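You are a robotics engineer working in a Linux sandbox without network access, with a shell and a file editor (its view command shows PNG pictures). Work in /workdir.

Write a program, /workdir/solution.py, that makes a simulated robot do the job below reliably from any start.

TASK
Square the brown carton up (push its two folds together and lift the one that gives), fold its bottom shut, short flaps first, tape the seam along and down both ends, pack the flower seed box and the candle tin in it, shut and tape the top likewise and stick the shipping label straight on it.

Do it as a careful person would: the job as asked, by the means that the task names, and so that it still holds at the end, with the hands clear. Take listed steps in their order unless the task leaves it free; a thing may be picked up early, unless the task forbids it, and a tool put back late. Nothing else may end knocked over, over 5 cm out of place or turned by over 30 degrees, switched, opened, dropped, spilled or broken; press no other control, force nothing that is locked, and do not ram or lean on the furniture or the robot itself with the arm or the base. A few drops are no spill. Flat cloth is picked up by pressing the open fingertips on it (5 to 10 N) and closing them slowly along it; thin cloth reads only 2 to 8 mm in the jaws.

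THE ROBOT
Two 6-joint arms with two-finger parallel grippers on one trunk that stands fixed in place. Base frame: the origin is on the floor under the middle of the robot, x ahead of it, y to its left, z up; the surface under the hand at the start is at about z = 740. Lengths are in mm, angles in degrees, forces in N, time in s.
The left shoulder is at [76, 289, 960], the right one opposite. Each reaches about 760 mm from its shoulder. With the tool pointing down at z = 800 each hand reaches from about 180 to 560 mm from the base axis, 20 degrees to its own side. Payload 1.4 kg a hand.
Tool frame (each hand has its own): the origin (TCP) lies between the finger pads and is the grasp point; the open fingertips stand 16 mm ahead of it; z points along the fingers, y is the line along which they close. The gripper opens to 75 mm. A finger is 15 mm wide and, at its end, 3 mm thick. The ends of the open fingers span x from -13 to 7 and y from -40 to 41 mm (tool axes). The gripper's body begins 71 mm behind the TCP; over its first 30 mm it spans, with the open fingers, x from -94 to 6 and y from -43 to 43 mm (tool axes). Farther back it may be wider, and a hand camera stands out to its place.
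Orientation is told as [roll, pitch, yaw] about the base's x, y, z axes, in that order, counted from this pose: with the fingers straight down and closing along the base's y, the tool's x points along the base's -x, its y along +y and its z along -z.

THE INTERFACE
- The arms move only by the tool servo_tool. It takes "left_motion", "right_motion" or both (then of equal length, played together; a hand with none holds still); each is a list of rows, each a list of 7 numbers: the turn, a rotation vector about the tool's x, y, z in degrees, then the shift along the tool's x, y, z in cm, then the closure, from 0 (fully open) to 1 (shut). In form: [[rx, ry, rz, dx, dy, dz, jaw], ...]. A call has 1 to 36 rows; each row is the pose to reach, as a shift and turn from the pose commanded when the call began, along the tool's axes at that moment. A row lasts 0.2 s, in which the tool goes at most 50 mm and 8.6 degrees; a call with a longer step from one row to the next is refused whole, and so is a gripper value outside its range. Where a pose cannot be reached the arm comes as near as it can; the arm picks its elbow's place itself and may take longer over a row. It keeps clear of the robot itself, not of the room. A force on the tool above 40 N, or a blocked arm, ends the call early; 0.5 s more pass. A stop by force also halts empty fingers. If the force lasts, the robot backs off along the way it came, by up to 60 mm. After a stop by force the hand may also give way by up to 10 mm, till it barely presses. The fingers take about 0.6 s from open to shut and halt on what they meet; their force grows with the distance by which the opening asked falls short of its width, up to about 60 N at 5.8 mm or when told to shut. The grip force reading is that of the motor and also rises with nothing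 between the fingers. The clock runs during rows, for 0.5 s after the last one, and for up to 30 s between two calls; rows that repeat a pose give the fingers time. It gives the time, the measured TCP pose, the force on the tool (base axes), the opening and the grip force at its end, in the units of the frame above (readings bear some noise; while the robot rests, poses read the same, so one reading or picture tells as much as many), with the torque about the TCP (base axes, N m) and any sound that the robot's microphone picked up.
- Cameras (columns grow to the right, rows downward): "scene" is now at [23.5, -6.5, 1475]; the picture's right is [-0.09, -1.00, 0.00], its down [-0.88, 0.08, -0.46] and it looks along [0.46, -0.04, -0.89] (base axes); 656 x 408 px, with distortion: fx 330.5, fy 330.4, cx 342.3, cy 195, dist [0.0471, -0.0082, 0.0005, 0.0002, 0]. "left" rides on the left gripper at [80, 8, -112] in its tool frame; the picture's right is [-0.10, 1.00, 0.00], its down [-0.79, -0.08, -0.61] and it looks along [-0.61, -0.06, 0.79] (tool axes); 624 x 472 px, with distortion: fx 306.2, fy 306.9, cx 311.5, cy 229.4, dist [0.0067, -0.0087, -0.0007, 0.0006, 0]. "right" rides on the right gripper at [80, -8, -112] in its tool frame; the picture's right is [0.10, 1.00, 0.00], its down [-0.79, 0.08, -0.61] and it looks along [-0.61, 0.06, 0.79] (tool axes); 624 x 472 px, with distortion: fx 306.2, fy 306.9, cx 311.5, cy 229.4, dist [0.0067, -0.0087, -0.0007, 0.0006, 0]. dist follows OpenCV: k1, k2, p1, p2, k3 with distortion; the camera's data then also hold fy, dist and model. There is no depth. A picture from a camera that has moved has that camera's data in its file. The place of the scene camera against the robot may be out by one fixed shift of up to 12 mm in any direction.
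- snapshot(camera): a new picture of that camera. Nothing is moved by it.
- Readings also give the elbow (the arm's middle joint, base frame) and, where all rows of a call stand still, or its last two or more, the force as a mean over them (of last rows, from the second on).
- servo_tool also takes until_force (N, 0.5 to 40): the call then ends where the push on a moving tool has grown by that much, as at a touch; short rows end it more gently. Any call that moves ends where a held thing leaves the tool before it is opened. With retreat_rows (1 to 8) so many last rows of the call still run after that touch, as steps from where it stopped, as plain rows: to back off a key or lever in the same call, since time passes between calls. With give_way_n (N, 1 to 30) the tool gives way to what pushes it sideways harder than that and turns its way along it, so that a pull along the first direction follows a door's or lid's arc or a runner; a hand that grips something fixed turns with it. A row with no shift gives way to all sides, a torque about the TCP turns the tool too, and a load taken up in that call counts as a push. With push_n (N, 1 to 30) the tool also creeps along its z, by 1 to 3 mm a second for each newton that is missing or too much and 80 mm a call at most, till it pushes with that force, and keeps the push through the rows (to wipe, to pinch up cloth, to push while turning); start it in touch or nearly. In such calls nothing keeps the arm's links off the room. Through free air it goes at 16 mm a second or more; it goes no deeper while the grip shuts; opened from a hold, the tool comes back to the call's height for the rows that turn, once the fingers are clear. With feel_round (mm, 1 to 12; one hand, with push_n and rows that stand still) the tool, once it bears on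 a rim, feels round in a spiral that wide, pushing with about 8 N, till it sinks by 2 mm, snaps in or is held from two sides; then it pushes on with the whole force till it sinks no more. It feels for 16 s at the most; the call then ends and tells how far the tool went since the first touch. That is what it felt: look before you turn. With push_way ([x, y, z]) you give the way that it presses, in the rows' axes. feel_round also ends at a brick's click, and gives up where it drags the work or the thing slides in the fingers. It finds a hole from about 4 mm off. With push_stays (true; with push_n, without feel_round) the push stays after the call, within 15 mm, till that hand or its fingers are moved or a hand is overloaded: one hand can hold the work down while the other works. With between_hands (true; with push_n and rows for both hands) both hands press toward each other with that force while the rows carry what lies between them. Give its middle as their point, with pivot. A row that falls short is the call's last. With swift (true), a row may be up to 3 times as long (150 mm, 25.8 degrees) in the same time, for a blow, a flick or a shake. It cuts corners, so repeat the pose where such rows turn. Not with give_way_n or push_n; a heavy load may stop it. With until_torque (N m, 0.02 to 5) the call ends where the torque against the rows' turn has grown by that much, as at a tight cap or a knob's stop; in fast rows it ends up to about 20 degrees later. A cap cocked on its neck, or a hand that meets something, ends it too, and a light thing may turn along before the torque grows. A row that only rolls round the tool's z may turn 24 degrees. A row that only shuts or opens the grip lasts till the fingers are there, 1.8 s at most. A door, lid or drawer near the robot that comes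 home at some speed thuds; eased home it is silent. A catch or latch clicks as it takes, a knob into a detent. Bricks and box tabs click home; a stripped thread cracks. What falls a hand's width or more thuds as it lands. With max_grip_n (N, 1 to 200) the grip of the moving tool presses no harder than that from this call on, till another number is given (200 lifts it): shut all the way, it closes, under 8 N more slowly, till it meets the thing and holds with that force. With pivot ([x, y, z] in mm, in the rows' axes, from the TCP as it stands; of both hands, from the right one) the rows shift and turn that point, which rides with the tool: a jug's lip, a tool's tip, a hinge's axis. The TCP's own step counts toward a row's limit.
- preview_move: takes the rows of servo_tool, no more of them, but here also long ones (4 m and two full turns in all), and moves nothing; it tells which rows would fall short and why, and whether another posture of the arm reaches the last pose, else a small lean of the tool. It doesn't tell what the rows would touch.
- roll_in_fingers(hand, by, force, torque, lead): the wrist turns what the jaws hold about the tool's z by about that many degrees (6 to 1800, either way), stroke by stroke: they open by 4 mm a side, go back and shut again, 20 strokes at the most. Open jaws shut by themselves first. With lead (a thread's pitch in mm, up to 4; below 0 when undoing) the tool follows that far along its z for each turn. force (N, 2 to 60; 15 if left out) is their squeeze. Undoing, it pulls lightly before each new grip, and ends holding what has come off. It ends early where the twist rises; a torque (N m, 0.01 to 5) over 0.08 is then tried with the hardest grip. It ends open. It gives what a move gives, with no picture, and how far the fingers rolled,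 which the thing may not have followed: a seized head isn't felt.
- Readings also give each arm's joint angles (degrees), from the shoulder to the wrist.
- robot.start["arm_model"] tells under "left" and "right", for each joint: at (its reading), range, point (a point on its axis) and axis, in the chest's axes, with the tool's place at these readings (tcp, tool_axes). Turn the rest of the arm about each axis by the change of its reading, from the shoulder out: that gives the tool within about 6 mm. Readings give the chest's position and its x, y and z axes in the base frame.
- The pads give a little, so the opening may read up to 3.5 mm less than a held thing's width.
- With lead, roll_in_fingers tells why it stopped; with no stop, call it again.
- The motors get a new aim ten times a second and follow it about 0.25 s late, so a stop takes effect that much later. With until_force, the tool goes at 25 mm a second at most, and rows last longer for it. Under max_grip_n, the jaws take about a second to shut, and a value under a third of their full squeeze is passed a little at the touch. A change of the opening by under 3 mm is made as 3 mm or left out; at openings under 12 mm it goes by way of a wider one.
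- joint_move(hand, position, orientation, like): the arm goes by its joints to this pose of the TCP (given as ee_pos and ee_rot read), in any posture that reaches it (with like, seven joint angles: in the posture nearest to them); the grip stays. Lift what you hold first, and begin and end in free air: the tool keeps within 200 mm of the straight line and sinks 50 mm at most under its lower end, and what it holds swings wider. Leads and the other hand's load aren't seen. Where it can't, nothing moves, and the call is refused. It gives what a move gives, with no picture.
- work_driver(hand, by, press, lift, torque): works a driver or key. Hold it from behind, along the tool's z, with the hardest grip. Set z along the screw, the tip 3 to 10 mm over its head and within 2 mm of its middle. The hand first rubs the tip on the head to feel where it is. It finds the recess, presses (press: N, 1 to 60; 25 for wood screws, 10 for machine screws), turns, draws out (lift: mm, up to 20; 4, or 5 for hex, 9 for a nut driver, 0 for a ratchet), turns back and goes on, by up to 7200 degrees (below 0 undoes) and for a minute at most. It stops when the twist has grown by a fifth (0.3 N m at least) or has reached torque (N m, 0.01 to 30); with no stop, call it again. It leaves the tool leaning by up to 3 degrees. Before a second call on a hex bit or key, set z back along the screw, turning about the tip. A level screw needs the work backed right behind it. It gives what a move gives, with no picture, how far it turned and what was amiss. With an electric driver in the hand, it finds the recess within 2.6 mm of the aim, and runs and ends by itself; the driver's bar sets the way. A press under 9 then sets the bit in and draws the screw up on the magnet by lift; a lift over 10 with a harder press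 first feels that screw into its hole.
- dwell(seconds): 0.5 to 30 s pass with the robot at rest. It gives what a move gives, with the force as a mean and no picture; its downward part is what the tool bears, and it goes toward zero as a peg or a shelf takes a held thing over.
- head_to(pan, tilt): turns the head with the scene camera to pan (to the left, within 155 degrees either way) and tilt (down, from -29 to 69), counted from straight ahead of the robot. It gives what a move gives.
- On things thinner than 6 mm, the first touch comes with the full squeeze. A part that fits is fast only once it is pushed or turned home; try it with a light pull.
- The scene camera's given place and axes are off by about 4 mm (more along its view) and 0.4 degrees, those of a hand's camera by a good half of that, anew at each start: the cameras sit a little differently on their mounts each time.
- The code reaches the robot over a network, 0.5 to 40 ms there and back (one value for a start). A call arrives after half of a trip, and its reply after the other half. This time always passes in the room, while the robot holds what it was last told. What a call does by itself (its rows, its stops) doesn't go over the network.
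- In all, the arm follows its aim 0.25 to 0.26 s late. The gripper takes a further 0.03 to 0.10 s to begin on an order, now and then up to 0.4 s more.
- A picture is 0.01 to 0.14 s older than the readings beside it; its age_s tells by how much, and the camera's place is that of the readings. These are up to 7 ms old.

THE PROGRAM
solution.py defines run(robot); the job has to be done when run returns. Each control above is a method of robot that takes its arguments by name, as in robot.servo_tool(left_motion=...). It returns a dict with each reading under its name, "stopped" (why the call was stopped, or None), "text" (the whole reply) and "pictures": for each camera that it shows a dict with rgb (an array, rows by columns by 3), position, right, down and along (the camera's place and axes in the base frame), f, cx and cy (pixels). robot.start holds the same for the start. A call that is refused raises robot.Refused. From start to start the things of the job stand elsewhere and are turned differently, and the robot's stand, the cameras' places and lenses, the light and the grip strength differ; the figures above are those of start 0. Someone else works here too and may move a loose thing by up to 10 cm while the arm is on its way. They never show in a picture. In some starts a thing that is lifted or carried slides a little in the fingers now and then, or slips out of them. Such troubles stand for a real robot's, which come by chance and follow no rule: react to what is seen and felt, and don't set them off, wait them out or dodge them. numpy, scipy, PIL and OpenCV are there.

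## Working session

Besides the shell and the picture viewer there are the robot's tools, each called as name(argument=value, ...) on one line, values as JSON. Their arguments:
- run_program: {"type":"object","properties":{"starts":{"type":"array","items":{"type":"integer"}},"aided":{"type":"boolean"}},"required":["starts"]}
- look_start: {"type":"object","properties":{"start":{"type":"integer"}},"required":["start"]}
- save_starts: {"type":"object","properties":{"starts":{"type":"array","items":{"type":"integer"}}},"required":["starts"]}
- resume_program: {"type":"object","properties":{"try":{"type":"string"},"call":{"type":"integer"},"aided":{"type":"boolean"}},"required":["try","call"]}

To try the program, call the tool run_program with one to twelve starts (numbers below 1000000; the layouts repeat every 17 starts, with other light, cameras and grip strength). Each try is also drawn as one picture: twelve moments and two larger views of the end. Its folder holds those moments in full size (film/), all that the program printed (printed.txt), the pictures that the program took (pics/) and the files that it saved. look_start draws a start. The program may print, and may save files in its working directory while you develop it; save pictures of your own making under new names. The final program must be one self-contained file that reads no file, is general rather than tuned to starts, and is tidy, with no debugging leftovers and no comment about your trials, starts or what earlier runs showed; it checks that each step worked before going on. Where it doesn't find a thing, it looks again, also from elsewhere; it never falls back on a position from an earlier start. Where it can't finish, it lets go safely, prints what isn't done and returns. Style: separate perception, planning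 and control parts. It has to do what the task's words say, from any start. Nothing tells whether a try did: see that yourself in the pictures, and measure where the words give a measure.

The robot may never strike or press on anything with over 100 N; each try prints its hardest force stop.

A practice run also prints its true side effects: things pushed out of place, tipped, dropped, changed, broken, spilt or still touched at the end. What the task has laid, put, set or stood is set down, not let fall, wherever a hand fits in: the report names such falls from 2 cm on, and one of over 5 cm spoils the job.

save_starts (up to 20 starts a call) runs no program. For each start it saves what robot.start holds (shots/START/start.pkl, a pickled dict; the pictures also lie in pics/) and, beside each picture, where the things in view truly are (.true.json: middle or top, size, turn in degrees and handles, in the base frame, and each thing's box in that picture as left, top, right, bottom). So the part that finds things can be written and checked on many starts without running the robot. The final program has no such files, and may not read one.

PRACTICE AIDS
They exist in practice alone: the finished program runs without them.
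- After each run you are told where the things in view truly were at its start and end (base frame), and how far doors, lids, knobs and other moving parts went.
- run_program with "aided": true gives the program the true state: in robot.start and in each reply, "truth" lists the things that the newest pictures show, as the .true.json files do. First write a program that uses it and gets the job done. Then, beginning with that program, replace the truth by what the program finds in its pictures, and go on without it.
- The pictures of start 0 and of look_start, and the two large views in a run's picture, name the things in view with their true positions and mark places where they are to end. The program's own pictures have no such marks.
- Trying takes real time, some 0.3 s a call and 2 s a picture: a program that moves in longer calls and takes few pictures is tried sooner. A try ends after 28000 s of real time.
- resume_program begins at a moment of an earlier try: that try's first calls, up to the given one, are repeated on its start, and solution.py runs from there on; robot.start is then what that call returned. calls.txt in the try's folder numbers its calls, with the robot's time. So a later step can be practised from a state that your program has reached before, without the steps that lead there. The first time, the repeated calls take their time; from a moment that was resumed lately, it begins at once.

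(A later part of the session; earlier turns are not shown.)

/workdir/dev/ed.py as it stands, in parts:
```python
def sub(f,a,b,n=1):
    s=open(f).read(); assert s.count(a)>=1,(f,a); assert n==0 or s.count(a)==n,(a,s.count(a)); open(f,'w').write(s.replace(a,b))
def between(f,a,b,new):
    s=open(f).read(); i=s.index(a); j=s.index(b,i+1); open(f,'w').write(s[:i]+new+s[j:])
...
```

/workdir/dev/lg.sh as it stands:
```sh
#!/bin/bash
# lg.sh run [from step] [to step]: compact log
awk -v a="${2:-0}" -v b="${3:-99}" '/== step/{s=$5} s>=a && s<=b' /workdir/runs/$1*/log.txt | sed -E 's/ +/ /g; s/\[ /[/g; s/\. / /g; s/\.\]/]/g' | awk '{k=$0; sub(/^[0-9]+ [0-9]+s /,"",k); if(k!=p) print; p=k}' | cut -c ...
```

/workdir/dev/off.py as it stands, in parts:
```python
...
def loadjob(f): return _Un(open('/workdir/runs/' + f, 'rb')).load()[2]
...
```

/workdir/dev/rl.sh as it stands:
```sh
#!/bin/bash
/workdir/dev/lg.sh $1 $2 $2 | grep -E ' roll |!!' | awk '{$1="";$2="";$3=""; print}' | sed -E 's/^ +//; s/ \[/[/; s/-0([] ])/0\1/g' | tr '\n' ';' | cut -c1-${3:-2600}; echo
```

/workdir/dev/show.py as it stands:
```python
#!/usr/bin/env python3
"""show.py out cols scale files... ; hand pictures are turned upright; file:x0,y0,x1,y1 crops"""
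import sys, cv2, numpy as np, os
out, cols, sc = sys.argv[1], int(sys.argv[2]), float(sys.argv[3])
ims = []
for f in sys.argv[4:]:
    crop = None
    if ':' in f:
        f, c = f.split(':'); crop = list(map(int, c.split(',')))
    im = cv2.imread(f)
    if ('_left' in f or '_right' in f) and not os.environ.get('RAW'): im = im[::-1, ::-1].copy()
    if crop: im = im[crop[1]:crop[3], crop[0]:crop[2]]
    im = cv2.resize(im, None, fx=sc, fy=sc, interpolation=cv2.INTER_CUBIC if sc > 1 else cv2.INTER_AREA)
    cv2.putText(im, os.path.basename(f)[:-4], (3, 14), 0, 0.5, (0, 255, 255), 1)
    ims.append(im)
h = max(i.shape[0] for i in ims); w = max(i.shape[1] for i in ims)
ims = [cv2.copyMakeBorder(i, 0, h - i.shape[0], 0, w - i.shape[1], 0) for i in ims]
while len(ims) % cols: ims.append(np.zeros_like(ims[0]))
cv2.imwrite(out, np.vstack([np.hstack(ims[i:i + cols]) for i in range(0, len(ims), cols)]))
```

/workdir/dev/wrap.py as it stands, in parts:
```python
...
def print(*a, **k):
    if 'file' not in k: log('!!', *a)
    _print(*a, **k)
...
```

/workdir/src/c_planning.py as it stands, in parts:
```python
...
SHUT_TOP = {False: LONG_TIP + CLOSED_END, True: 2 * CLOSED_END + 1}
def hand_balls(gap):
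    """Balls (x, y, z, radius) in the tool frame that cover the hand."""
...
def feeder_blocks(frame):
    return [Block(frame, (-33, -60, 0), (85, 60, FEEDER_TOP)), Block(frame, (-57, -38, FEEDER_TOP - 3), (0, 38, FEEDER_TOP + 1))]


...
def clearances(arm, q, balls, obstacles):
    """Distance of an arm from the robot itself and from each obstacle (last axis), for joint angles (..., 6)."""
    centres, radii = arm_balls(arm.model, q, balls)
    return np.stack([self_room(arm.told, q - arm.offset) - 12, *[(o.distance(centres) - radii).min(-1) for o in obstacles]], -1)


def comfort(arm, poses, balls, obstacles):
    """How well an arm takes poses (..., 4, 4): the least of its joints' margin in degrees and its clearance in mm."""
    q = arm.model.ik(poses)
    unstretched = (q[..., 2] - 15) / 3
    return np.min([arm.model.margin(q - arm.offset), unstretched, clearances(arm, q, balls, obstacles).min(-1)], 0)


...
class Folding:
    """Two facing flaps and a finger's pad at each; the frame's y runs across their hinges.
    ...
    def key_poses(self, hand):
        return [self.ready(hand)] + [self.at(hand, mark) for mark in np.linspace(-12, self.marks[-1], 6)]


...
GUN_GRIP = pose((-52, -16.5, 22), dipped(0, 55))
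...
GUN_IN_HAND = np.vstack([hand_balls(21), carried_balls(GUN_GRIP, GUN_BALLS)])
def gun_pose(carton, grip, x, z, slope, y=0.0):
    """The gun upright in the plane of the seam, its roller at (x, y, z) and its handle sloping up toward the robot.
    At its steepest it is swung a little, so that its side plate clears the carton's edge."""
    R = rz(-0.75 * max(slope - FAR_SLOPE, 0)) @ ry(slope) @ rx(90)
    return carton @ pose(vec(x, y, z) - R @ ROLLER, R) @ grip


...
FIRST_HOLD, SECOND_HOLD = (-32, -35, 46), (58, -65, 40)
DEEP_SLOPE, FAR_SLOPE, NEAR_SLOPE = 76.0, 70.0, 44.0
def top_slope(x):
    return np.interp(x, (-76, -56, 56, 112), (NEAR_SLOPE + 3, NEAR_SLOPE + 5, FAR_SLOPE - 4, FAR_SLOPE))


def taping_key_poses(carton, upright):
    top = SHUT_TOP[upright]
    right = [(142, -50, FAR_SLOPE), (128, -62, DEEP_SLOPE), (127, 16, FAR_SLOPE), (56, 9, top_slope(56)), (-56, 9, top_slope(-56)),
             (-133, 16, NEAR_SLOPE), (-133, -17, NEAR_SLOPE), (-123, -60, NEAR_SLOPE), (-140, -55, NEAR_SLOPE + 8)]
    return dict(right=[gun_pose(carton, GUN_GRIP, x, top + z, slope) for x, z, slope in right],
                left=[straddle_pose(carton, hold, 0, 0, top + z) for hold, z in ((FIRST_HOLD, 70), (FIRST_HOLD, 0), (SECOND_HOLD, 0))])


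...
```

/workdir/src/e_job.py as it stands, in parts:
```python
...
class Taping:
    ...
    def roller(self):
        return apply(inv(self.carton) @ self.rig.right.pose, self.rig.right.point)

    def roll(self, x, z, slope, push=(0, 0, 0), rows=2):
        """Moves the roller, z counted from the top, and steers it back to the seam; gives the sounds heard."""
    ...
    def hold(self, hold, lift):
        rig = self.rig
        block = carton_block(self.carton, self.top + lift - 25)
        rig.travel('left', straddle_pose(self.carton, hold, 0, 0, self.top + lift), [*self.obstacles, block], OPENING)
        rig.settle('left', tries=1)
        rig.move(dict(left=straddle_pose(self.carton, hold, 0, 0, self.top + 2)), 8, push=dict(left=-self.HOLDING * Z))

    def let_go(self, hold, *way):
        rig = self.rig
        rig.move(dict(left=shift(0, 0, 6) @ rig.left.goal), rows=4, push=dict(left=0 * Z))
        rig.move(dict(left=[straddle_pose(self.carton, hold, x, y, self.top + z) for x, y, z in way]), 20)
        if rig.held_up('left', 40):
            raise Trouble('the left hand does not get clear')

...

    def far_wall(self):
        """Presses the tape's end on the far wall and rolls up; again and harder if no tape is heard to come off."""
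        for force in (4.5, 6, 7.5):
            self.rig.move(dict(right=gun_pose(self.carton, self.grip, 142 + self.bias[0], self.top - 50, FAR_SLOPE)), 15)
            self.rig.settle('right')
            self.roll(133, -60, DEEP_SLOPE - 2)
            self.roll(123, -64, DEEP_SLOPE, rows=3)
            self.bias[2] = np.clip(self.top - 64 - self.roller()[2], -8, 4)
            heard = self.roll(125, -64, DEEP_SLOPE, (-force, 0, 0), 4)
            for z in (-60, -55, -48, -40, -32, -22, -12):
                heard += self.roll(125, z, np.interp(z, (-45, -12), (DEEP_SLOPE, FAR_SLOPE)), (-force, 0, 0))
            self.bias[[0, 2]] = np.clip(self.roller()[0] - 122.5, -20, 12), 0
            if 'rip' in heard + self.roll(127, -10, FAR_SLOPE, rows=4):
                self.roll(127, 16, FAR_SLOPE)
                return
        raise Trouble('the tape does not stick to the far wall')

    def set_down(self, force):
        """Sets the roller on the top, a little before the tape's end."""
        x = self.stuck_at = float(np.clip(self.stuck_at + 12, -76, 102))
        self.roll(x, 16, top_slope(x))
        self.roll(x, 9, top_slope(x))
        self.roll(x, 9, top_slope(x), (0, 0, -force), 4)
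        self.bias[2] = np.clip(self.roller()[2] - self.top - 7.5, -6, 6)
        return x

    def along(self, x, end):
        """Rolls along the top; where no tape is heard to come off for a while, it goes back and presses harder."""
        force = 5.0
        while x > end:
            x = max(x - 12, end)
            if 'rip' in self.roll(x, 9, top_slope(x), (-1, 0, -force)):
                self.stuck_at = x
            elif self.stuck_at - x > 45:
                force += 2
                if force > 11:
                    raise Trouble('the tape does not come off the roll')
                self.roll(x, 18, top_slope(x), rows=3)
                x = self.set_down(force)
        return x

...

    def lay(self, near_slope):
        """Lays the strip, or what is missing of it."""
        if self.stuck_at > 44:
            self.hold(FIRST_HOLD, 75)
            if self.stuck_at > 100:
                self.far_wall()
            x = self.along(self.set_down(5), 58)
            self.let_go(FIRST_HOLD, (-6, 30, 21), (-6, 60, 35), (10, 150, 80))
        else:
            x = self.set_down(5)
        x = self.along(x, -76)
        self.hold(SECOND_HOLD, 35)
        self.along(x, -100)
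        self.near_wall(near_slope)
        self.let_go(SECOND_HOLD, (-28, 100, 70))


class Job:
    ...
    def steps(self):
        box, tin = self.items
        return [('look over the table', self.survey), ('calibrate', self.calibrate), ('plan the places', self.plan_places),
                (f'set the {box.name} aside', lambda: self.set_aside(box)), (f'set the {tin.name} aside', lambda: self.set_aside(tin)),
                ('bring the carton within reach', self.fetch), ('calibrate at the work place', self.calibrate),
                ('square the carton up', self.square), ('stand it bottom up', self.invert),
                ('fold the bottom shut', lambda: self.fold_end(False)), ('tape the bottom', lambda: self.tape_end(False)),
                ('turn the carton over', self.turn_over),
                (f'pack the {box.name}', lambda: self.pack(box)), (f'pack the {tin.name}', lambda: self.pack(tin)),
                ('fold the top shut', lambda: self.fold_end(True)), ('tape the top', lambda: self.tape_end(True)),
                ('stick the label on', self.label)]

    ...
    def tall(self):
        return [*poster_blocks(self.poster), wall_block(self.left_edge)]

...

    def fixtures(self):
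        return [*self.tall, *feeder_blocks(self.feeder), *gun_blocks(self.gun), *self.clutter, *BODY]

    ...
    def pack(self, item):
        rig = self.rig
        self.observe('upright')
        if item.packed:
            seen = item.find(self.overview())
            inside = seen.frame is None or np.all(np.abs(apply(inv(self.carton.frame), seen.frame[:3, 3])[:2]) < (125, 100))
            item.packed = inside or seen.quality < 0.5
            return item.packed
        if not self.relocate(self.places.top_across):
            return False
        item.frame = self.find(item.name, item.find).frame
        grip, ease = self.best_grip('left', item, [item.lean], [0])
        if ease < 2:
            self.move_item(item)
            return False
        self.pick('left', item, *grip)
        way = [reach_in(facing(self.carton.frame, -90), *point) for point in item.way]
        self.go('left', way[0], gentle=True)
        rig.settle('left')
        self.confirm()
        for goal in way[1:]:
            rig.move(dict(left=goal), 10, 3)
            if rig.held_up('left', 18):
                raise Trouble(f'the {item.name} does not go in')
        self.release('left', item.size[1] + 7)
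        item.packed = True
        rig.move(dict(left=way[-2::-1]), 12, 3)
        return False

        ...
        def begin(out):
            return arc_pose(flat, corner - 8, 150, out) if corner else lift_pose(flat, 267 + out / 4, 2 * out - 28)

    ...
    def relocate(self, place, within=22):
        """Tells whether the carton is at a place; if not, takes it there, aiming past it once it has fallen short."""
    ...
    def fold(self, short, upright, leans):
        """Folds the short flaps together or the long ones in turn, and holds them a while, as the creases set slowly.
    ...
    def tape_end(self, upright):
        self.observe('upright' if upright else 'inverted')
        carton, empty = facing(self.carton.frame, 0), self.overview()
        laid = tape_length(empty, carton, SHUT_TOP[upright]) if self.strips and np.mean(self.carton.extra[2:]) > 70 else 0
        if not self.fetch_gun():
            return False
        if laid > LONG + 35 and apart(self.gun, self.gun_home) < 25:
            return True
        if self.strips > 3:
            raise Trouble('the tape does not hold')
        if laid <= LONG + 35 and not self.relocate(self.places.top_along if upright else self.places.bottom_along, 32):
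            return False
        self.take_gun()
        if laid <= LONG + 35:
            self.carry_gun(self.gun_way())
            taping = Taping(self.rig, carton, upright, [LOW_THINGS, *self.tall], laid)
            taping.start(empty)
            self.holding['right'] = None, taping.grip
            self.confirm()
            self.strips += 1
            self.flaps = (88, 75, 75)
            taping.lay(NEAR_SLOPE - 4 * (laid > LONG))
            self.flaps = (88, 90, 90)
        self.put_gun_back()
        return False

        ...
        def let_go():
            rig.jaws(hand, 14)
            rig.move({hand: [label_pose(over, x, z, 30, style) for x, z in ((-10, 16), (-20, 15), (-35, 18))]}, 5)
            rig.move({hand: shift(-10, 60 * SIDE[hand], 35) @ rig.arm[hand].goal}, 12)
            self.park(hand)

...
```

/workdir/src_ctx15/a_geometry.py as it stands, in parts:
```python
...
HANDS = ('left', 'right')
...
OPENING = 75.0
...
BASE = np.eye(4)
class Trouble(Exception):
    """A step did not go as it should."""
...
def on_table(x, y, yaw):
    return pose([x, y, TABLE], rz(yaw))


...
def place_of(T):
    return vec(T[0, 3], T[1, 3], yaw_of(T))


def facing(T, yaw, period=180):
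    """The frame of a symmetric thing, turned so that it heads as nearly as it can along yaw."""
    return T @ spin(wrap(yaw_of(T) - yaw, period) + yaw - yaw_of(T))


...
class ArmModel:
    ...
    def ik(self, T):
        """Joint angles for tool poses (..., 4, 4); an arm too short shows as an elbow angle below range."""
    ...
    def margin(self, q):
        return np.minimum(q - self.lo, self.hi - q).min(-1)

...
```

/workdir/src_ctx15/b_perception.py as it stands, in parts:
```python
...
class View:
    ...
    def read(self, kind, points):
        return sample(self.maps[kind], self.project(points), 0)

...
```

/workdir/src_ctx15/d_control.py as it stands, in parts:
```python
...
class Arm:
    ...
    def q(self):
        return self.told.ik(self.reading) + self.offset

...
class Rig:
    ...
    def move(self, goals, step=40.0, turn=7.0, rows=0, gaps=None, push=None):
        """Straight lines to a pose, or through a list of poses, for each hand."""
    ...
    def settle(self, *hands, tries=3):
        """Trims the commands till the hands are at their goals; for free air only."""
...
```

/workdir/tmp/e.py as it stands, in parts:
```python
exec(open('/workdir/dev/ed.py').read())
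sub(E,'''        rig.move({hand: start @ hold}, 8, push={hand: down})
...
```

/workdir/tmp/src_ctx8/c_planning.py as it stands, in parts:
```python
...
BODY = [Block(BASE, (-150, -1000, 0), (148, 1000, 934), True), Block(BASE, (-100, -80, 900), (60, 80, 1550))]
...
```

```bash
cd /workdir; R=runs/114_start118; python3 - <<'EOF'
exec(open('dev/off.py').read())
j=loadjob('114_start118/state15.pkl')
c=on_table(403.8,-107.5,17.1); top=SHUT_TOP[True]
arm=j.rig.right
for x,z,s in ((150,25,62),(142,-50,70),(133,-60,74),(125,-64,76),(125,-40,75),(125,-12,70),(127,16,70),(102,9,69),(58,9,66)):
    T=gun_pose(c,GUN_GRIP,x,top+z,s); q=arm.model.ik(T)
    print(x,z,s,q.round(), 'poster',comfort(arm,T,GUN_IN_HAND,j.tall[:1]).round(), 'none',comfort(arm,T,GUN_IN_HAND,[]).round(), 'hand only',comfort(arm,T,hand_balls(21),j.tall[:1]).round())
print(arm.model.lo,arm.model.hi)
EOF
grep -n "^def comfort" -B32 -A14 src/c_planning.py | sed -n 1,75p; python3 dev/show.py tmp/a.png 2 1 $R/film/08_1075s.png $R/pics/1168_scene.png
```

```text
150 25 62 [ 8. 38. 63. 64. 32. 74.] poster 16.0 none 16.0 hand only 16.0
142 -50 70 [ 8. 49. 59. 65. 33. 75.] poster 15.0 none 15.0 hand only 15.0
133 -60 74 [ 9. 49. 60. 63. 34. 81.] poster 15.0 none 15.0 hand only 15.0
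125 -64 76 [ 9. 48. 63. 61. 34. 83.] poster 16.0 none 16.0 hand only 16.0
125 -40 75 [ 9. 47. 59. 66. 34. 82.] poster 15.0 none 15.0 hand only 15.0
125 -12 70 [ 8. 44. 59. 70. 33. 74.] poster 15.0 none 15.0 hand only 15.0
127 16 70 [ 8. 45. 50. 78. 33. 74.] poster 10.0 none 10.0 hand only 10.0
102 9 69 [ 8. 36. 67. 69. 33. 73.] poster 17.0 none 17.0 hand only 17.0
58 9 66 [ 6. 22. 89. 61. 32. 71.] poster 25.0 none 25.0 hand only 25.0
[-148.  -88.    2.  -88.    2. -118.] [173. 118. 175.  88. 178. 118.]
95-def gun_blocks(frame):
96-    return [Block(frame, (-153, -27, 0), (-25, -6, 42)), Block(frame, (70, -63, 0), (153, 0, 56)), *roll_blocks(frame @ shift(39, 8, 0))]
97-
98-
99-def carton_block(frame, height):
100-    return Block(frame, (-115, -80, 0), (115, 80, height))
101-
102-
103-def carton_room(frames, obstacles):
104-    """How far the standing carton keeps from obstacles in all of these frames."""
105-    outline = patch((-115, -80), (115, 80))
106-    points = np.vstack([apply(frame, outline + z * Z) for frame in frames for z in (20, FEEDER_TOP)])
107-    return min(obstacle.distance(points).min() for obstacle in obstacles)
108-
109-
110-def self_room(model, q):
111-    """How far the hand is from where the robot stops it, short of its stand and of its own upper arm."""
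112-    guarded = np.array([(0, 30, 0, 22), (0, -30, 0, 22), (-33, 15, -68, 59), (-33, -15, -68, 59), (85, 0, -114, 20), (-44, 0, -150, 49)])
113-    centres = arm_balls(model, q, guarded)[0][..., :len(guarded), :]
114-    joints, shares = model.chain(q)[1], np.linspace(0, 1, 7)[:, None]
115-    upper = joints[..., :1, :] * (1 - shares) + joints[..., 1:2, :] * shares
116-    from_arm = np.linalg.norm(centres[..., None, :] - upper[..., None, :, :], axis=-1).min(-1) - 45
117-    from_foot = np.linalg.norm(np.maximum(centres - model.foot, (-np.inf, -np.inf, 0)), axis=-1) - 54
118-    return (np.min([STAND.distance(centres), from_arm, from_foot], 0) - guarded[:, 3]).min(-1)
119-
120-
121-def clearances(arm, q, balls, obstacles):
122-    """Distance of an arm from the robot itself and from each obstacle (last axis), for joint angles (..., 6)."""
123-    centres, radii = arm_balls(arm.model, q, balls)
124-    return np.stack([self_room(arm.told, q - arm.offset) - 12, *[(o.distance(centres) - radii).min(-1) for o in obstacles]], -1)
125-
126-
127:def comfort(arm, poses, balls, obstacles):
128-    """How well an arm takes poses (..., 4, 4): the least of its joints' margin in degrees and its clearance in mm."""
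129-    q = arm.model.ik(poses)
130-    unstretched = (q[..., 2] - 15) / 3
131-    return np.min([arm.model.margin(q - arm.offset), unstretched, clearances(arm, q, balls, obstacles).min(-1)], 0)
132-
133-
134-def best_of(arm, options, costs, gap, obstacles, enough=10.0):
135-    """Index and comfort of the best among lists of poses; a cost weighs like a degree or mm of comfort."""
136-    ease = comfort(arm, np.array(options), hand_balls(gap), obstacles).min(-1)
137-    best = int(np.argmax(np.minimum(ease, enough) + 2 * np.minimum(ease, 2) - np.asarray(costs, float)))
138-    return best, ease[best]
139-
140-
141-def find_route(arm, q0, q1, balls, obstacles, margin):
```

View /workdir/tmp/a.png

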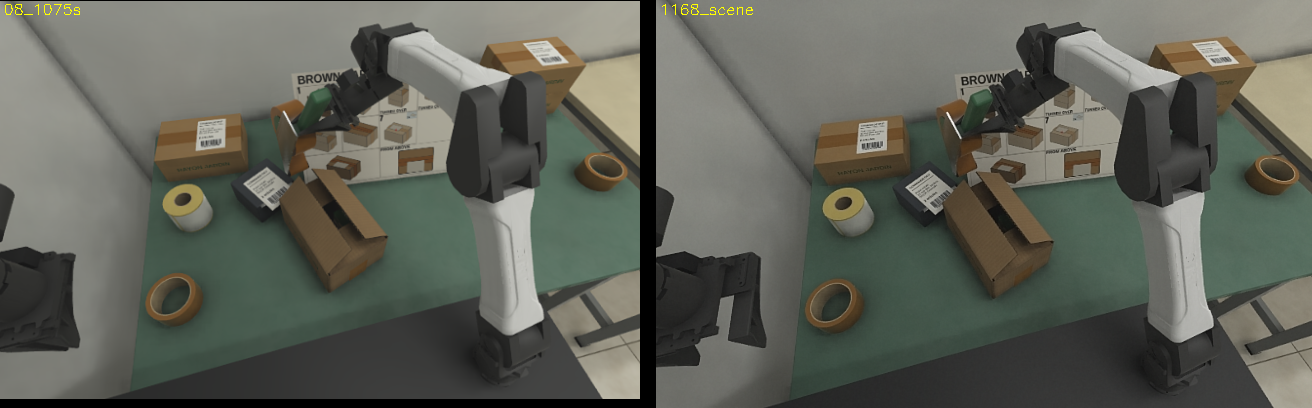

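```bash
cd /workdir; grep -n "    def " src/e_job.py | sed -n 12,70p | tr -s ' ' | tr '\n' ' ' | cut -c1-2500; echo; python3 - <<'EOF'
s=open('/workdir/src/e_job.py').read()
import re
def show(n):
    i=s.index('    def '+n+'('); j=s.index('\n    def ',i+5); print(s[i:j])
for n in ('fixtures','plan_places','relocate','slide','clasp'): 
    try: show(n)
    except ValueError: pass
EOF
```

```text
133: def __init__(self, robot): 145: def steps(self): 160: def tall(self): 163: def carton_blocks(self): 174: def in_transit(self): 177: def fixtures(self): 180: def at_table(self, but=None): 184: def go(self, hand, goal, gap=None, gentle=False): 192: def park(self, *hands): 198: def overview(self): 204: def find(self, name, finder, least=0.45): 219: def fit_carton(self, view, state): 226: def observe(self, *states): 230: def finder(view): 238: def confirm(self): 248: def approach(self, hand, name, shape, frame, ready, gap): 262: def reach_for(self, hand, name, shape, frame, ready, grip, gap): 279: def survey(self): 285: def find_surroundings(self): 292: def calibrate(self): 316: def plan_places(self): 330: def best_grip(self, hand, item, leans, rolls): 342: def pick(self, hand, item, grip, gap): 352: def release(self, hand, gap): 357: def free_spot(self, hand, item, grip): 371: def put_down(self, hand): 383: def move_item(self, item): 389: def set_aside(self, item): 396: def pack(self, item): 427: def ready_to_square(self): 432: def fetch(self): 441: def at(frame, z): 464: def square(self): 481: def stop(u, z): 484: def begin(out): 515: def tip_up(self, goal, far, height): 529: def leave_flap(self, hand): 534: def invert(self): 545: def leans(self): 549: def relocate(self, place, within=22): 562: def lead(self, place): 575: def draw(self, hand, way): 582: def slide(self, goal):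 598: def bend(self, fold, **roles): 621: def fold(self, short, upright, leans): 645: def fold_end(self, upright): 660: def gun_stop(self): 664: def gun_ease(self, frames): 667: def gun_way(self): 673: def handy_near(self, gun): 679: def drag_gun(self, goal): 699: def fetch_gun(self): 709: def grip_gun(self, hand, grip): 716: def take_gun(self): 725: def carry_gun(self, way): 733: def put_gun_back(self): 746: def tape_end(self, upright): 774: def tumble(self): 791: def turn_over(self): 

    def fixtures(self):
        return [*self.tall, *feeder_blocks(self.feeder), *gun_blocks(self.gun), *self.clutter, *BODY]

    def plan_places(self):
        self.observe('flat')
        self.feeder = self.find('shipping label', find_feeder, 0.6).frame
        self.gun = self.find('tape gun', find_gun).frame
        for item in self.items:
            item.frame = self.find(item.name, item.find).frame
        self.find_surroundings()
        loose = [apply(item.frame, item.shape()['thing'][0]) for item in self.items]
        self.table = TableMap(self.overview(), [apply(self.carton.frame, flat_shape()['card'][0]), *loose], feeder_blocks(self.feeder)[1])
        self.places = Places(self.rig.arm, self.table, self.fixtures(), self.items)
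        return True

    # The two things to be packed.

    def relocate(self, place, within=22):
        """Tells whether the carton is at a place; if not, takes it there, aiming past it once it has fallen short."""
        start = self.carton.frame
        place = facing(place, yaw_of(start))
        off = apart(start, place)
        if off < within + 6 * np.clip(self.nudges - 1, 0, 4):
            self.nudges = 0
            return True
        goal = blend(start, place, 1 + min(self.nudges, 1) * 14 / off)
        self.slide(goal) if min(self.leans) > STANDING else self.lead(goal)
        self.nudges += 1
        return False

    def slide(self, goal):
        """Slides the carton by its folded long flaps; untaped, they press on the fingers by their own spring."""
        rig, start = self.rig, facing(self.carton.frame, yaw_of(goal))
        hand, hold = plan_slide(rig.arm, start, goal, SHUT_TOP[self.state == 'upright'], [*self.tall, *BODY])
        self.go(hand, shift(0, 0, 75) @ start @ hold, OPENING)
        rig.settle(hand)
        self.confirm()
        down = np.interp(min(self.leans), (58, 75), (0, -9)) * Z
        rig.move({hand: start @ hold}, 8)
        rig.press(**{hand: down})
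        rig.press(**{hand: down + 3 * (goal[:3, 3] - start[:3, 3]) / max(apart(goal, start, 0), 30)})
        rig.move({hand: goal @ hold}, 8, 3)
        rig.move({hand: shift(0, 0, 6) @ goal @ hold}, rows=4, push={hand: 0 * Z})
        self.carton.frame = goal
        rig.move({hand: shift(0, 0, 75) @ goal @ hold}, 15)
```

```bash
cd /workdir; cat > tmp/room.py <<'EOF'
exec(open('dev/off.py').read())
import re
def room(j,frame,upright):
    poses=np.array(taping_key_poses(frame,upright)['right']); arm=j.rig.right
    return clearances(arm,arm.model.ik(poses),GUN_IN_HAND,[*feeder_blocks(j.feeder),j.tall[0]])[:,1:].min(0).round()
for d in sorted(glob.glob('runs/114_*')+glob.glob('runs/10[35]_*')):
    r=d.split('/')[1]
    if not os.path.exists(d+'/state16.pkl'): continue
    out=[]
    for st,up in ((10,False),(15,True)):
        j=loadjob(f'{r}/state{st}.pkl'); pl=j.places.top_along if up else j.places.bottom_along; c=facing(j.carton.frame,0)
        out+= [(place_of(c)-place_of(pl)).round(), room(j,pl,up), room(j,c,up)] if up or room(j,c,up).min()<20 else []
    print(r,int(r.split('start')[1])%17,*out)
EOF
python3 tmp/room.py; grep -n "def gun_shape" -A8 src/b_perception.py; grep -n "^ROLLER" src/*.py
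```

```text
103_start82 14 [-3. -4.  1.] [ 32.  41. 196.] [ 35.  43. 199.]
103_start84 16 [-12.   1.   2.] [16. 35.  0.] [ 8. 23. 13.]
103_start88 3 [-5.  0.  2.] [71. 94. 81.] [67. 89. 85.]
103_start90 5 [-7.  2.  1.] [ 34.  13. 156.] [ 38.  16. 162.]
103_start91 6 [-4. -5.  1.] [143. 157.  40.] [146. 160.  43.]
103_start92 7 [-2.  1.  2.] [ 55.  73. 112.] [ 49.  66. 117.]
103_start95 10 [ 1. -3.  1.] [111. 133.  73.] [112. 134.  72.]
103_start98 13 [-6.  2.  1.] [ 58. 112.   4.] [ 55. 108.  10.]
105_start100 15 [-5.  1.  1.] [168. 208.  27.] [164. 203.  32.]
105_start103 1 [-1.  2.  1.] [ 69.  87. 132.] [ 66.  83. 136.]
105_start104 2 [-1.  5.  1.] [61. 86. 60.] [53. 78. 61.]
105_start106 4 [-1. -0.  1.] [ 50. 111.  60.] [ 49. 109.  61.]
105_start110 8 [-6.  1.  1.] [113. 135.  33.] [108. 130.  38.]
105_start111 9 [-10.  -5.   1.] [ 44.  78. 166.] [ 50.  80. 175.]
105_start113 11 [-6. -3.  1.] [124. 188.  93.] [125. 188.  99.]
105_start114 12 [-5. -6.  2.] [ 57.  79. 124.] [ 58.  79. 129.]
114_start115 13 [ 2. -2.  1.] [ 57. 108.  12.] [ 55. 108.  10.]
114_start118 16 [-17.   3.   6.] [ 7. 28.  1.] [-10.   4.  22.]
114_start119 0 [-0. -1.  0.] [103. 172.  64.] [103. 172.  65.]
114_start120 1 [-7. -0.  1.] [ 66.  84. 132.] [ 67.  85. 139.]
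114_start122 3 [-3.  5. -0.] [ 81. 104.  82.] [76. 98. 84.]
114_start124 5 [-3.  1.  1.] [ 40.  20. 154.] [ 41.  20. 158.]
114_start127 8 [ 3. -8.  3.] [114. 136.  33.] [115. 137.  32.]
114_start133 14 [ 2. -2.  3.] [ 33.  40. 196.] [ 29.  35. 197.]
182:def gun_shape():
183-    """The tape gun on its side, x from the handle to the roller."""
184-    handle, roll = corners((-153, -27, 16), (-25, -6, 42)), cylinder(39, 8, 54.5, 5, 53)
185-    return dict(thing=[handle, roll, cylinder(*ROLLER[:2], 12, 2, 54)], card=[roll],
186-                green=[handle, cylinder(39, 8, 33, 53, 54)])
187-
188-
189-def label_shape(height):
190-    return lambda: dict(pale=[corners((-57, -38, height), (57, 38, height))])
src/b_perception.py:6:ROLLER = vec(141, -51, 28)
```

```bash
cd /workdir; cat > tmp/room2.py <<'EOF'
exec(open('dev/off.py').read())
j=loadjob('114_start118/state3.pkl'); arms=j.rig.arm; obst=j.fixtures()
P=taping_key_poses(BASE,True); fold=Folding(BASE,False,True)
for p in [(420,-110,12),(420,-120,12),(410,-110,12),(410,-120,12),(410,-130,12),(410,-130,16),(400,-130,16),(400,-140,20),(410,-150,20),(410,-150,12),(400,-110,8),(400,-120,12),(410,-110,4),(410,-100,8),(403,-107,17)]:
    f=on_table(*p)
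    print(p,'R',comfort(arms['right'],f@np.array(P['right']),GUN_IN_HAND,obst).round().astype(int),'L',comfort(arms['left'],f@np.array(P['left']),hand_balls(OPENING),obst).round().astype(int),
      [int(comfort(arms[h],f@np.array(fold.key_poses(h)),hand_balls(30),obst).min()) for h in HANDS])
EOF
python3 tmp/room2.py
```

```text
(420, -110, 12) R [ 7  1 13 26 26 18  7  0 18] L [23 26 26] [23, 31]
(420, -120, 12) R [ 6  0 12 25 25 13  2  1 13] L [22 25 25] [22, 31]
(410, -110, 12) R [ 5  5 15 27 26 11 -1 -9  8] L [24 27 27] [23, 32]
(410, -120, 12) R [15  9 14 26 25  7 -5 -8  5] L [23 26 26] [22, 32]
(410, -130, 12) R [ 14   8  14  26  25   3 -10  -7   1] L [22 25 25] [21, 32]
(410, -130, 16) R [ 14  12   5  22  24  -9 -22 -21   2] L [21 24 26] [21, 32]
(400, -130, 16) R [ 15  16   8  23  24 -16 -29 -26  -6] L [21 24 27] [21, 32]
(400, -140, 20) R [ 10  13  -3  13  13 -34 -49 -46 -21] L [19 22 26] [20, 32]
(410, -150, 20) R [  4   9 -11   9  10 -32 -46 -46 -21] L [17 20 25] [18, 31]
(410, -150, 12) R [ 12   6  10  24  24 -12 -26 -23  -6] L [19 23 24] [19, 32]
(400, -110, 8) R [ 15  14  19  29  27   9 -17 -31 -12] L [25 28 27] [24, 33]
(400, -120, 12) R [ 16  15  16  27  25   0 -13 -18  -3] L [23 26 27] [23, 33]
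(410, -110, 4) R [ 10   5  20  25  23  10 -15 -29 -10] L [25 28 26] [24, 33]
(410, -100, 8) R [  5   5  17  29  27  15  -9 -20  -1] L [26 29 27] [24, 33]
(403, -107, 17) R [-5 -8 11 25 24  5 -6 -6  5] L [23 26 28] [23, 32]
```

```bash
cd /workdir; python3 - <<'EOF'
exec(open('dev/ed.py').read())
between(E,'    def far_wall(self):','    def set_down(','''    def far_wall(self, force):
        """Presses the tape's end on the far wall and rolls up; tells whether tape was heard to come off."""
        self.rig.move(dict(right=gun_pose(self.carton, self.grip, 142 + self.bias[0], self.top - 50, FAR_SLOPE)), 15)
        self.rig.settle('right')
        heard = self.roll(133, -60, DEEP_SLOPE - 2) + self.roll(123, -64, DEEP_SLOPE, rows=3)
        self.bias[2] = np.clip(self.top - 64 - self.roller()[2], -8, 4)
        heard += self.roll(125, -64, DEEP_SLOPE, (-force, 0, 0), 4)
        for z in (-60, -55, -48, -40, -32, -22, -12):
            heard += self.roll(125, z, np.interp(z, (-45, -12), (DEEP_SLOPE, FAR_SLOPE)), (-force, 0, 0))
        short = self.top - 12 - self.roller()[2]
        if short > 3:
            heard += self.roll(125, min(short, 15) - 12, FAR_SLOPE, (-force, 0, 0))
        self.bias[[0, 2]] = np.clip(self.roller()[0] - 122.5, -20, 12), 0
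        return 'rip' in heard + self.roll(127, -10, FAR_SLOPE, rows=4) + self.roll(127, 16, FAR_SLOPE)

''')
between(E,'    def along(self, x, end):','            elif self.stuck_at - x > 45:','''    def along(self, x, end, force=5.0):
        """Rolls along the top; where no tape is heard to come off for a while, it goes back and presses harder."""
        while x > end:
            x = max(x - 12, end)
            heard = self.roll(x, 9, top_slope(x), (-1, 0, -force))
            if self.roller()[2] < self.top - 12:
                raise Trouble('the roller has slipped off the carton')
            if 'rip' in heard:
                self.stuck_at = x
''')
between(E,'    def lay(self, near_slope):','            self.let_go(FIRST_HOLD','''    def begin(self):
        """Lays the strip up to the left hand; again and harder till it is long enough to hold the flaps."""
        stuck = self.stuck_at < 100
        for force in (4.5, 6, 7.5):
            if self.stuck_at >= 100:
                stuck |= self.far_wall(force)
            if stuck:
                x = self.along(self.set_down(force + 0.5), 58, force + 0.5)
                if self.stuck_at < 80:
                    return x
                self.roll(x, 20, top_slope(x), rows=3)
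            self.bias[2] = 0
            self.roll(142, 20, FAR_SLOPE)
        raise Trouble('the tape does not stick')

    def lay(self, near_slope):
        """Lays the strip, or what is missing of it."""
        if self.stuck_at > 44:
            self.hold(FIRST_HOLD, 75)
            x = self.begin()
''')
sub(E,'''        self.let_go(SECOND_HOLD, (-28, 100, 70))

''','''        self.let_go(SECOND_HOLD, (-28, 100, 70))

''')
sub(E,'''    def tape_end(self, upright):
''','''    def placed_for_tape(self, upright):
        """Tells whether the carton stands where the gun has room behind it; if not, slides it there."""
        place = self.places.top_along if upright else self.places.bottom_along
        behind = [taping_key_poses(facing(frame, 0), upright)['right'][:2] for frame in (self.carton.frame, place)]
        here, there = comfort(self.rig.right, np.array(behind), GUN_IN_HAND, self.fixtures()).min(1)
        return self.relocate(place, 32 if here > min(there, 5) - 4 else 10)

    def tape_end(self, upright):
''')
sub(E,"not self.relocate(self.places.top_along if upright else self.places.bottom_along, 32):","not self.placed_for_tape(upright):")
EOF
grep -n "^def apart" -A4 src/a_geometry.py; sed -n 132,150p src/e_job.py; grep -h " roll -100 9\| roll -88 9" runs/114_*/log.txt runs/10[35]_*/log.txt | sed 's/.*\[//; s/\].*//' | awk '{print $3}' | sort -n | head -5 | tr '\n' ' '; dev/mk.sh 17 "" 114_start118/state15.pkl
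```

```text
112:def apart(A, B, reach=100.0):
113-    """How far two frames differ, a turn counted by what it does at that reach."""
114-    return np.linalg.norm(A[:3, 3] - B[:3, 3]) + reach * np.linalg.norm(A[:3, :3] - B[:3, :3]) / math.sqrt(2)
115-
116-
            x = self.set_down(5)
        x = self.along(x, -76)
        self.hold(SECOND_HOLD, 35)
        self.along(x, -100)
        self.near_wall(near_slope)
        self.let_go(SECOND_HOLD, (-28, 100, 70))


class Job:
    """The steps of the job. Each looks first, acts if it has to, and is called again till it sees its aim reached."""
    HEAD = (-14, 54)
    STATES = dict(lying=(lying_shape, (85,), (10,), 160), inverted=(standing_shape(False), None, (3, 10, 10, 10), 256),
                  tumbled=(tumbled_shape, (), (), 230), upright=(standing_shape(True), None, (3, 10, 10, 10), 182))

    def __init__(self, robot):
        self.rig = Rig(robot)
        self.items = make_items()
        self.poster, self.left_edge = on_table(640, -150, 0), 330.0
        self.feeder = self.gun = self.gun_home = self.table = self.places = self.view = None
-43. -17. -1. 1. 2. 
```

resume_program(try="114_start118", call=1017)

```text
start 118: the program ran to its end; ended at 1746 s after 792 calls; force stops 0; side effects: none; picture: runs/115_start118/film.png
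truly, at the start (base frame, mm): brown carton middle [395.0, -209.0, 742.0], turned -89.0 degrees; flower seed box middle [259.0, -55.0, 760.0], turned -117.0 degrees; brown carton inside top [351.0, -210.0, 818.0], turned -89.0 degrees; candle tin middle [320.0, 46.0, 761.0], turned 178.0 degrees; shipping label middle [542.0, 20.0, 815.0], turned -58.0 degrees; brown carton back bottom flap middle [309.0, -360.0, 751.0], turned to 0.0 degrees (shut 90.0, open 0.0); brown carton back wall middle [397.0, -359.0, 751.0], turned to 178.0 degrees (shut 90.0, open 0.0); brown carton front bottom flap middle [306.0, -211.0, 742.0], turned to 0.0 degrees (shut 90.0, open 0.0); brown carton back top flap middle [486.0, -358.0, 751.0], turned to 0.0 degrees (shut 90.0, open 0.0); brown carton left bottom flap middle [310.0, -175.0, 748.0], turned to 0.0 degrees (shut 90.0, open 0.0); brown carton left wall middle [395.0, -174.0, 748.0], turned to 2.0 degrees (shut 90.0, open 0.0); spare tape roll middle [335.0, 255.0, 764.0], turned -90.0 degrees; brown carton front top flap middle [484.0, -208.0, 742.0], turned to 0.0 degrees (shut 90.0, open 0.0); brown carton left top flap middle [480.0, -173.0, 748.0], turned to 0.0 degrees (shut 90.0, open 0.0); leaflet middle [642.0, -290.0, 873.0], turned -96.0 degrees; label feeder middle [564.0, 34.0, 777.0], turned -58.0 degrees
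truly, at the end (base frame, mm): brown carton middle [441.0, -233.0, 792.0], turned -162.0 degrees; flower seed box middle [425.0, -209.0, 766.0], turned -163.0 degrees; brown carton inside top [417.0, -160.0, 748.0], turned -162.0 degrees; candle tin middle [393.0, -147.0, 766.0], turned -141.0 degrees; shipping label middle [429.0, -186.0, 845.0], turned -71.0 degrees; spare tape roll middle [335.0, 255.0, 764.0], turned -90.0 degrees; green tape gun middle [441.0, -627.0, 769.0], turned -5.0 degrees; brown carton right wall middle [308.0, -195.0, 792.0], turned to 87.4 degrees (shut 90.0, open 0.0); brown carton right top flap middle [344.0, -182.0, 839.0], turned to 90.0 degrees (shut 90.0, open 0.0); spare printer roll middle [555.0, 225.0, 780.0], turned -90.0 degrees; brown carton front top flap middle [429.0, -196.0, 843.0], turned to 90.3 degrees (shut 90.0, open 0.0)
truly, parts that move: brown carton back bottom flap turns from 90 (shut) to 0 (open) degrees: 0 at the start, -13.5 to 90.3 on the way, 90 at the end; brown carton back wall turns from 90 (shut) to 0 (open) degrees: 178 at the start, 45 to 178 on the way, 92.6 at the end; brown carton front bottom flap turns from 90 (shut) to 0 (open) degrees: 0 at the start, -0.7 to 90.3 on the way, 90 at the end; brown carton back top flap turns from 90 (shut) to 0 (open) degrees: 0 at the start, -0.6 to 90.3 on the way, 90.2 at the end; brown carton left bottom flap turns from 90 (shut) to 0 (open) degrees: 0 at the start, 0 to 147.8 on the way, 89.7 at the end; brown carton left wall turns from 90 (shut) to 0 (open) degrees: 2 at the start, 2 to 135 on the way, 87.4 at the end; brown carton front top flap turns from 90 (shut) to 0 (open) degrees: 0 at the start, -2.4 to 90.3 on the way, 90.3 at the end; brown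 carton left top flap turns from 90 (shut) to 0 (open) degrees: 0 at the start, 0 to 148.6 on the way, 90 at the end
[15:1017] trouble: the right hand is held up by something
trouble: the roller has slipped off the carton
trouble: the right hand is held up by something
[16:1672] end [1809, 1746.3]
```

```bash
cd /workdir; grep -v "held_up\|refit\| roll \|grip r\|approach\|tape gun" runs/115_start118/log.txt | head -30 | cut -c1-130; dev/rl.sh 115_start118 15 1300
```

```text
1017 1038s == step 15 tape the top
1018 1038s find carton [ 403.3 -107.    17.4] [94. 89. 47. 55.] q0.88
1036 1056s find carton [ 406.2 -109.4   18.7] [94. 89. 46. 55.] q0.88
1058 1075s find carton [ 407.  -110.5   19.4] [94. 88. 47. 54.] q0.88
1078 1094s find carton [ 407.7 -111.3   19.3] [94. 88. 45. 55.] q0.88
1096 1112s find carton [ 407.9 -111.6   19.4] [94. 90. 45. 55.] q0.88
1116 1127s STOP stopped in row 1 (right hand): the held thing left the tool; the commanded pose is now the measured one ('right', 
1117 1127s RESYNC right
1139 1151s roller off [-1.9 -2.1 -1.5]
1150 1161s settle ('right', '508,-69,989', 'lag', '3,-3,-19', '8,52,50,74,31,71')
1150 1161s !! trouble: the right hand is held up by something
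1177 1196s find carton [ 408.4 -111.7   19.4] [94. 89. 49. 55.] q0.88
1201 1217s find carton [ 408.7 -111.7   19.2] [94. 91. 50. 55.] q0.88
1225 1238s find carton [ 408.4 -112.1   19.4] [94. 89. 48. 54.] q0.88
1249 1258s find carton [ 409.  -112.3   19.7] [94. 95. 50. 55.] q0.88
1273 1279s find carton [ 409.1 -112.4   19.7] [94. 89. 49. 54.] q0.88
1293 1294s STOP stopped in row 1 (right hand): the held thing left the tool; the commanded pose is now the measured one ('right', 
1294 1295s RESYNC right
1310 1316s roller off [ -0.9 -10.   -0.1]
1359 1346s !! trouble: the roller has slipped off the carton
1386 1379s find carton [ 379.  -125.    17.9] [94. 89. 50. 52.] q0.88
1408 1399s find carton [ 408.5 -115.    17.3] [94. 90. 50. 55.] q0.88
1449 1438s roller off [-1.9 -1.5 -1.5]
1460 1448s settle ('right', '510,-77,989', 'lag', '-1,-5,-19', '8,50,54,70,31,73')
1460 1448s !! trouble: the right hand is held up by something
1487 1483s find carton [ 409.8 -116.4   17.1] [94. 93. 49. 55.] q0.88
1509 1498s STOP stopped in row 1 (right hand): the held thing left the tool; the commanded pose is now the measured one ('right', 
1510 1498s RESYNC right
1532 1522s roller off [-0.3 -8.1  0.4]
1557 1539s HEARD snap, rip
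trouble: the right hand is held up by something;133 -60[133 2 -48];123 -64[133 1 -49] r;125 -64[128 3 -51];125 -60[128 3 -51];125 -55[128 3 -51];125 -48[127 2 -50];125 -40[127 -1 -49];125 -32[127 -1 -47];125 -22[127 -1 -41];125 -12[126 -2 -32] r;125 3[126 -1 -13];127 -10[143 -4 -13];127 16[146 -1 16];102 16[122 -1 12];102 9[124 0 6];102 9[128 -13 -5];90 9[127 -10 -19] r;trouble: the roller has slipped off the carton;trouble: the right hand is held up by something;133 -60[134 -1 -64];123 -64[130 0 -67];125 -64[126 1 -60] r;125 -60[127 0 -57];125 -55[126 0 -54] sr;125 -48[127 -1 -48];125 -40[127 0 -42] r;125 -32[126 -1 -34];125 -22[126 -1 -24];125 -12[126 -1 -14] r;127 -10[135 1 -11];127 16[132 -1 16];102 16[107 -1 11];102 9[109 0 9] r;102 9[108 -1 7];90 9[94 2 7] r;78 9[81 1 7];66 9[69 0 7] r;58 9[59 0 7] r;46 9[47 -1 7];34 9[36 -1 6] r;22 9[23 1 6] r;10 9[10 -2 6];-2 9[-1 0 6] r;-14 9[-14 1 5] r;-26 9[-24 -1 5];-38 9[-38 0 5] r;-50 9[-52 0 5] r;-62 9[-63 0 5];-74 9[-77 1 4] r;-76 9[-78 1 4];-88 9[-90 -1 4] r;-100 9[-102 0 4];-102 16[-97 -2 12];-133 16[-127 1 15];-133 -17[-128 1 -20];-120 -17[-122 0 -24];-123 -18[-118 -3 -23] r;-123 -26[-118 -2 -31];-123 -35[-118 -1 -40];-123 -44[-118 0 -50] r;-123 -53[-118 1 -58] sr;-140 -48[-133 2 -49];
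```

```bash
cd /workdir; for r in 114_start118 103_start84 114_start127 105_start111; do echo $r; sed -n '/== step 14/,/== step 15/p' runs/$r/log.txt | grep "find carton" | cut -c1-90 | tail -5; done; cat >> tmp/room2.py <<'EOF'
print()
for p in [(403,-107,17),(409.8,-116.4,17.1),(408.5,-115,17.3),(408,-119,14),(415,-125,10),(415,-125,8),(415,-120,8)]:
    f=on_table(*p); arm=arms['right']; q=arm.model.ik(f@np.array(P['right'])); c=clearances(arm,q,GUN_IN_HAND,[*BODY,*feeder_blocks(j.feeder),j.tall[0]])
    print(p,c.min(0).round(),arm.model.margin(q-arm.offset).min().round())
EOF
python3 tmp/room2.py | tail -7; grep -n "^BODY\|^STAND\|^MAST" src/*.py; python3 - <<'EOF'
s=open('/workdir/src/e_job.py').read()
def show(n):
    i=s.index('    def '+n+'('); j=s.index('\n    def ',i+5); print(s[i:j])
for n in ('lead','draw','bend','fold'): show(n)
EOF
```

```text
114_start118
861 874s find carton [372.1 -76.8 -83. ] [91.  4.  3.  2.] q0.77
922 938s find carton [371.7 -75.  -83.1] [92. 86.  3. -1.] q0.83
938 965s find carton [ 400.7 -104.1   16.7] [94. 88. -2.  2.] q0.83
958 987s find carton [ 404.5 -107.9   18. ] [94. 83. -2.  1.] q0.84
1017 1038s find carton [ 403.2 -107.    17.6] [94. 90. 46. 55.] q0.88
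103_start84
808 838s find carton [370.8 -74.5 -82. ] [92.  3.  3.  2.] q0.78
877 907s find carton [370.2 -73.6 -82.1] [92. 87.  2. -2.] q0.84
899 935s find carton [ 407.7 -117.7   14.5] [94. 87. -3.  2.] q0.85
972 993s find carton [ 407.6 -119.    14.3] [94. 87. 42. 53.] q0.89
114_start127
744 817s find carton [378.9 -64.8 -90.2] [93.  3.  4.  2.] q0.81
833 895s find carton [385.4 -60.  -86.5] [93. 88.  3. -1.] q0.87
849 922s find carton [ 424.9 -111.6   13.6] [94. 88. -5.  2.] q0.83
934 986s find carton [ 432.4 -119.6   14.9] [94. 89. 21. 53.] q0.89
1037 1058s find carton [ 432.9 -118.5   15. ] [94. 89. 46. 54.] q0.90
105_start111
825 881s find carton [371.3 -78.1 -88.1] [90.  4.  4.  4.] q0.76
884 945s find carton [371.3 -78.8 -88. ] [89. 87.  4. -1.] q0.85
900 971s find carton [ 433.1 -113.1   12.9] [91. 88. -5.  4.] q0.86
991 1038s find carton [ 429.8 -115.1   12.9] [91. 88. 48. 54.] q0.91
(403, -107, 17) [ -6.  46. 145.  -8.   5.  21.] 5.0
(409.8, -116.4, 17.1) [-13.  52. 155.  -1.  16.  14.] 2.0
(408.5, -115, 17.3) [-13.  51. 155.  -3.  14.  16.] 2.0
(408, -119, 14) [ -7.  48. 142.   9.  24.  13.] 7.0
(415, -125, 10) [-10.  49. 131.  25.  42.   3.] 10.0
(415, -125, 8) [-17.  46. 122.  30.  46.   2.] 6.0
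(415, -120, 8) [-17.  46. 118.  25.  42.   2.] 5.0
src/c_planning.py:71:STAND, MAST = BODY = [Block(BASE, (-300, -428, 0), (158, 428, 856)), Block(BASE, (-100, -60, 850), (20, 60, 1550))]
src/c_planning.py:352:STANDING = 20.0
    def lead(self, place):
        """Leads the carton over the table by a standing flap."""
        rig, tall = self.rig, [*self.tall, *BODY]
        grips = flap_grips(self.state == 'upright', self.leans)
        hand, grip, way = plan_lead(rig.arm, self.carton.frame, place, grips, tall, self.at_table())
        self.go(hand, off_flap(rig.arm[hand], way[0] @ grip, tall), 35)
        rig.settle(hand)
        self.confirm()
        rig.move({hand: way[0] @ grip}, 15)
        if not 1.5 < rig.grip(hand, 15) < 7:
            raise Trouble('the flap is not between the fingers')
        self.draw(hand, way)

    def draw(self, hand, way):
        """Takes the carton along a way by the flap that the hand holds, and lets go."""
        rig, arm = self.rig, self.rig.arm[hand]
        self.carton.frame = way[-1]
        rig.play({hand: list(way @ inv(way[0]) @ arm.goal)})
        self.leave_flap(hand)

    def bend(self, fold, **roles):
        """Pushes flaps over step by step, harder where a hand stays behind; gives the angle at which they stuck, if they did."""
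        rig = self.rig
        fold.roles.update(roles)
        pushing = [hand for hand in HANDS if fold.roles[hand] == 'push']
        for mark in (-8, 0):
            rig.move({hand: fold.at(hand, mark) for hand in HANDS}, 12, rows=2, gaps={hand: fold.gap(hand, mark) for hand in HANDS},
                     push=fold.balanced(dict.fromkeys(pushing, 0 * Z)))
        pushes = {hand: (4.5 if fold.short else 7) * fold.way(hand, 0) for hand in pushing}
        for begin, end in zip(fold.marks, fold.marks[1:]):
            marks = np.linspace(begin, end, int((end - begin) / 5) + 1)[1:]
            ways = {hand: fold.way(hand, end) for hand in pushing}
            pushes = {hand: rotv(SIDE[hand] * (end - begin) * fold.frame[:3, 0]) @ pushes[hand] for hand in pushing}
            rig.play(*[{hand: [part(hand, mark) for mark in marks] for hand in HANDS} for part in (fold.at, fold.gap)], fold.balanced(pushes))
            rig.insist(ways, 9 if fold.short or end < 30 else 12, fold.balanced)
            pushes = {hand: rig.arm[hand].push for hand in pushing}
            behind = max(rig.arm[hand].lag @ ways[hand] for hand in pushing)
            if behind > (22 if end > 150 else 14):
                back = {hand: fold.at(hand, min(end - behind, 35)) for hand in HANDS}
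                rig.move(back, 8, rows=5, gaps=dict.fromkeys(pushing, 35), push=dict.fromkeys(HANDS, 0 * Z))
                rig.move({hand: shift(0, 0, 50 if hand in pushing else 75) @ back[hand] for hand in HANDS}, 12)
                return end - behind

    def fold(self, short, upright, leans):
        """Folds the short flaps together or the long ones in turn, and holds them a while, as the creases set slowly.

        Tells whether it did, and how far the flaps should lean now.
        """
        rig = self.rig
        fold, plain = Folding(self.carton.frame, short, upright, leans), Folding(self.carton.frame, short, upright)
        for hand in HANDS[::-1]:
            self.go(hand, fold.ready(hand), fold.gap(hand, -15))
        rig.settle(*HANDS, tries=1)
        self.confirm()
        rig.move({hand: fold.at(hand, -12) for hand in HANDS})
        rig.settle(*HANDS)
        second, first = sorted(HANDS, key=fold.leans.get)
        for roles in [{}] if short else [{second: 'back'}, {first: 'hold', second: 'push'}]:
            stuck = self.bend(fold, **roles)
            if stuck is not None:
                return False, [max(0.6 * (fold.touch(hand, stuck)[0] - 8), fold.leans[hand]) for hand in HANDS]
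        rig.dwell(20 if short else 6)
        rig.play({hand: [plain.at(hand, mark) for mark in np.linspace(fold.marks[-1], 70, 9)[1:]] for hand in HANDS},
                 dict.fromkeys(HANDS, 10), dict.fromkeys(HANDS, 0 * Z))
        rig.move({hand: plain.ready(hand) for hand in HANDS}, 20)
        return True, (70, 70) if short else (48, 48)
```

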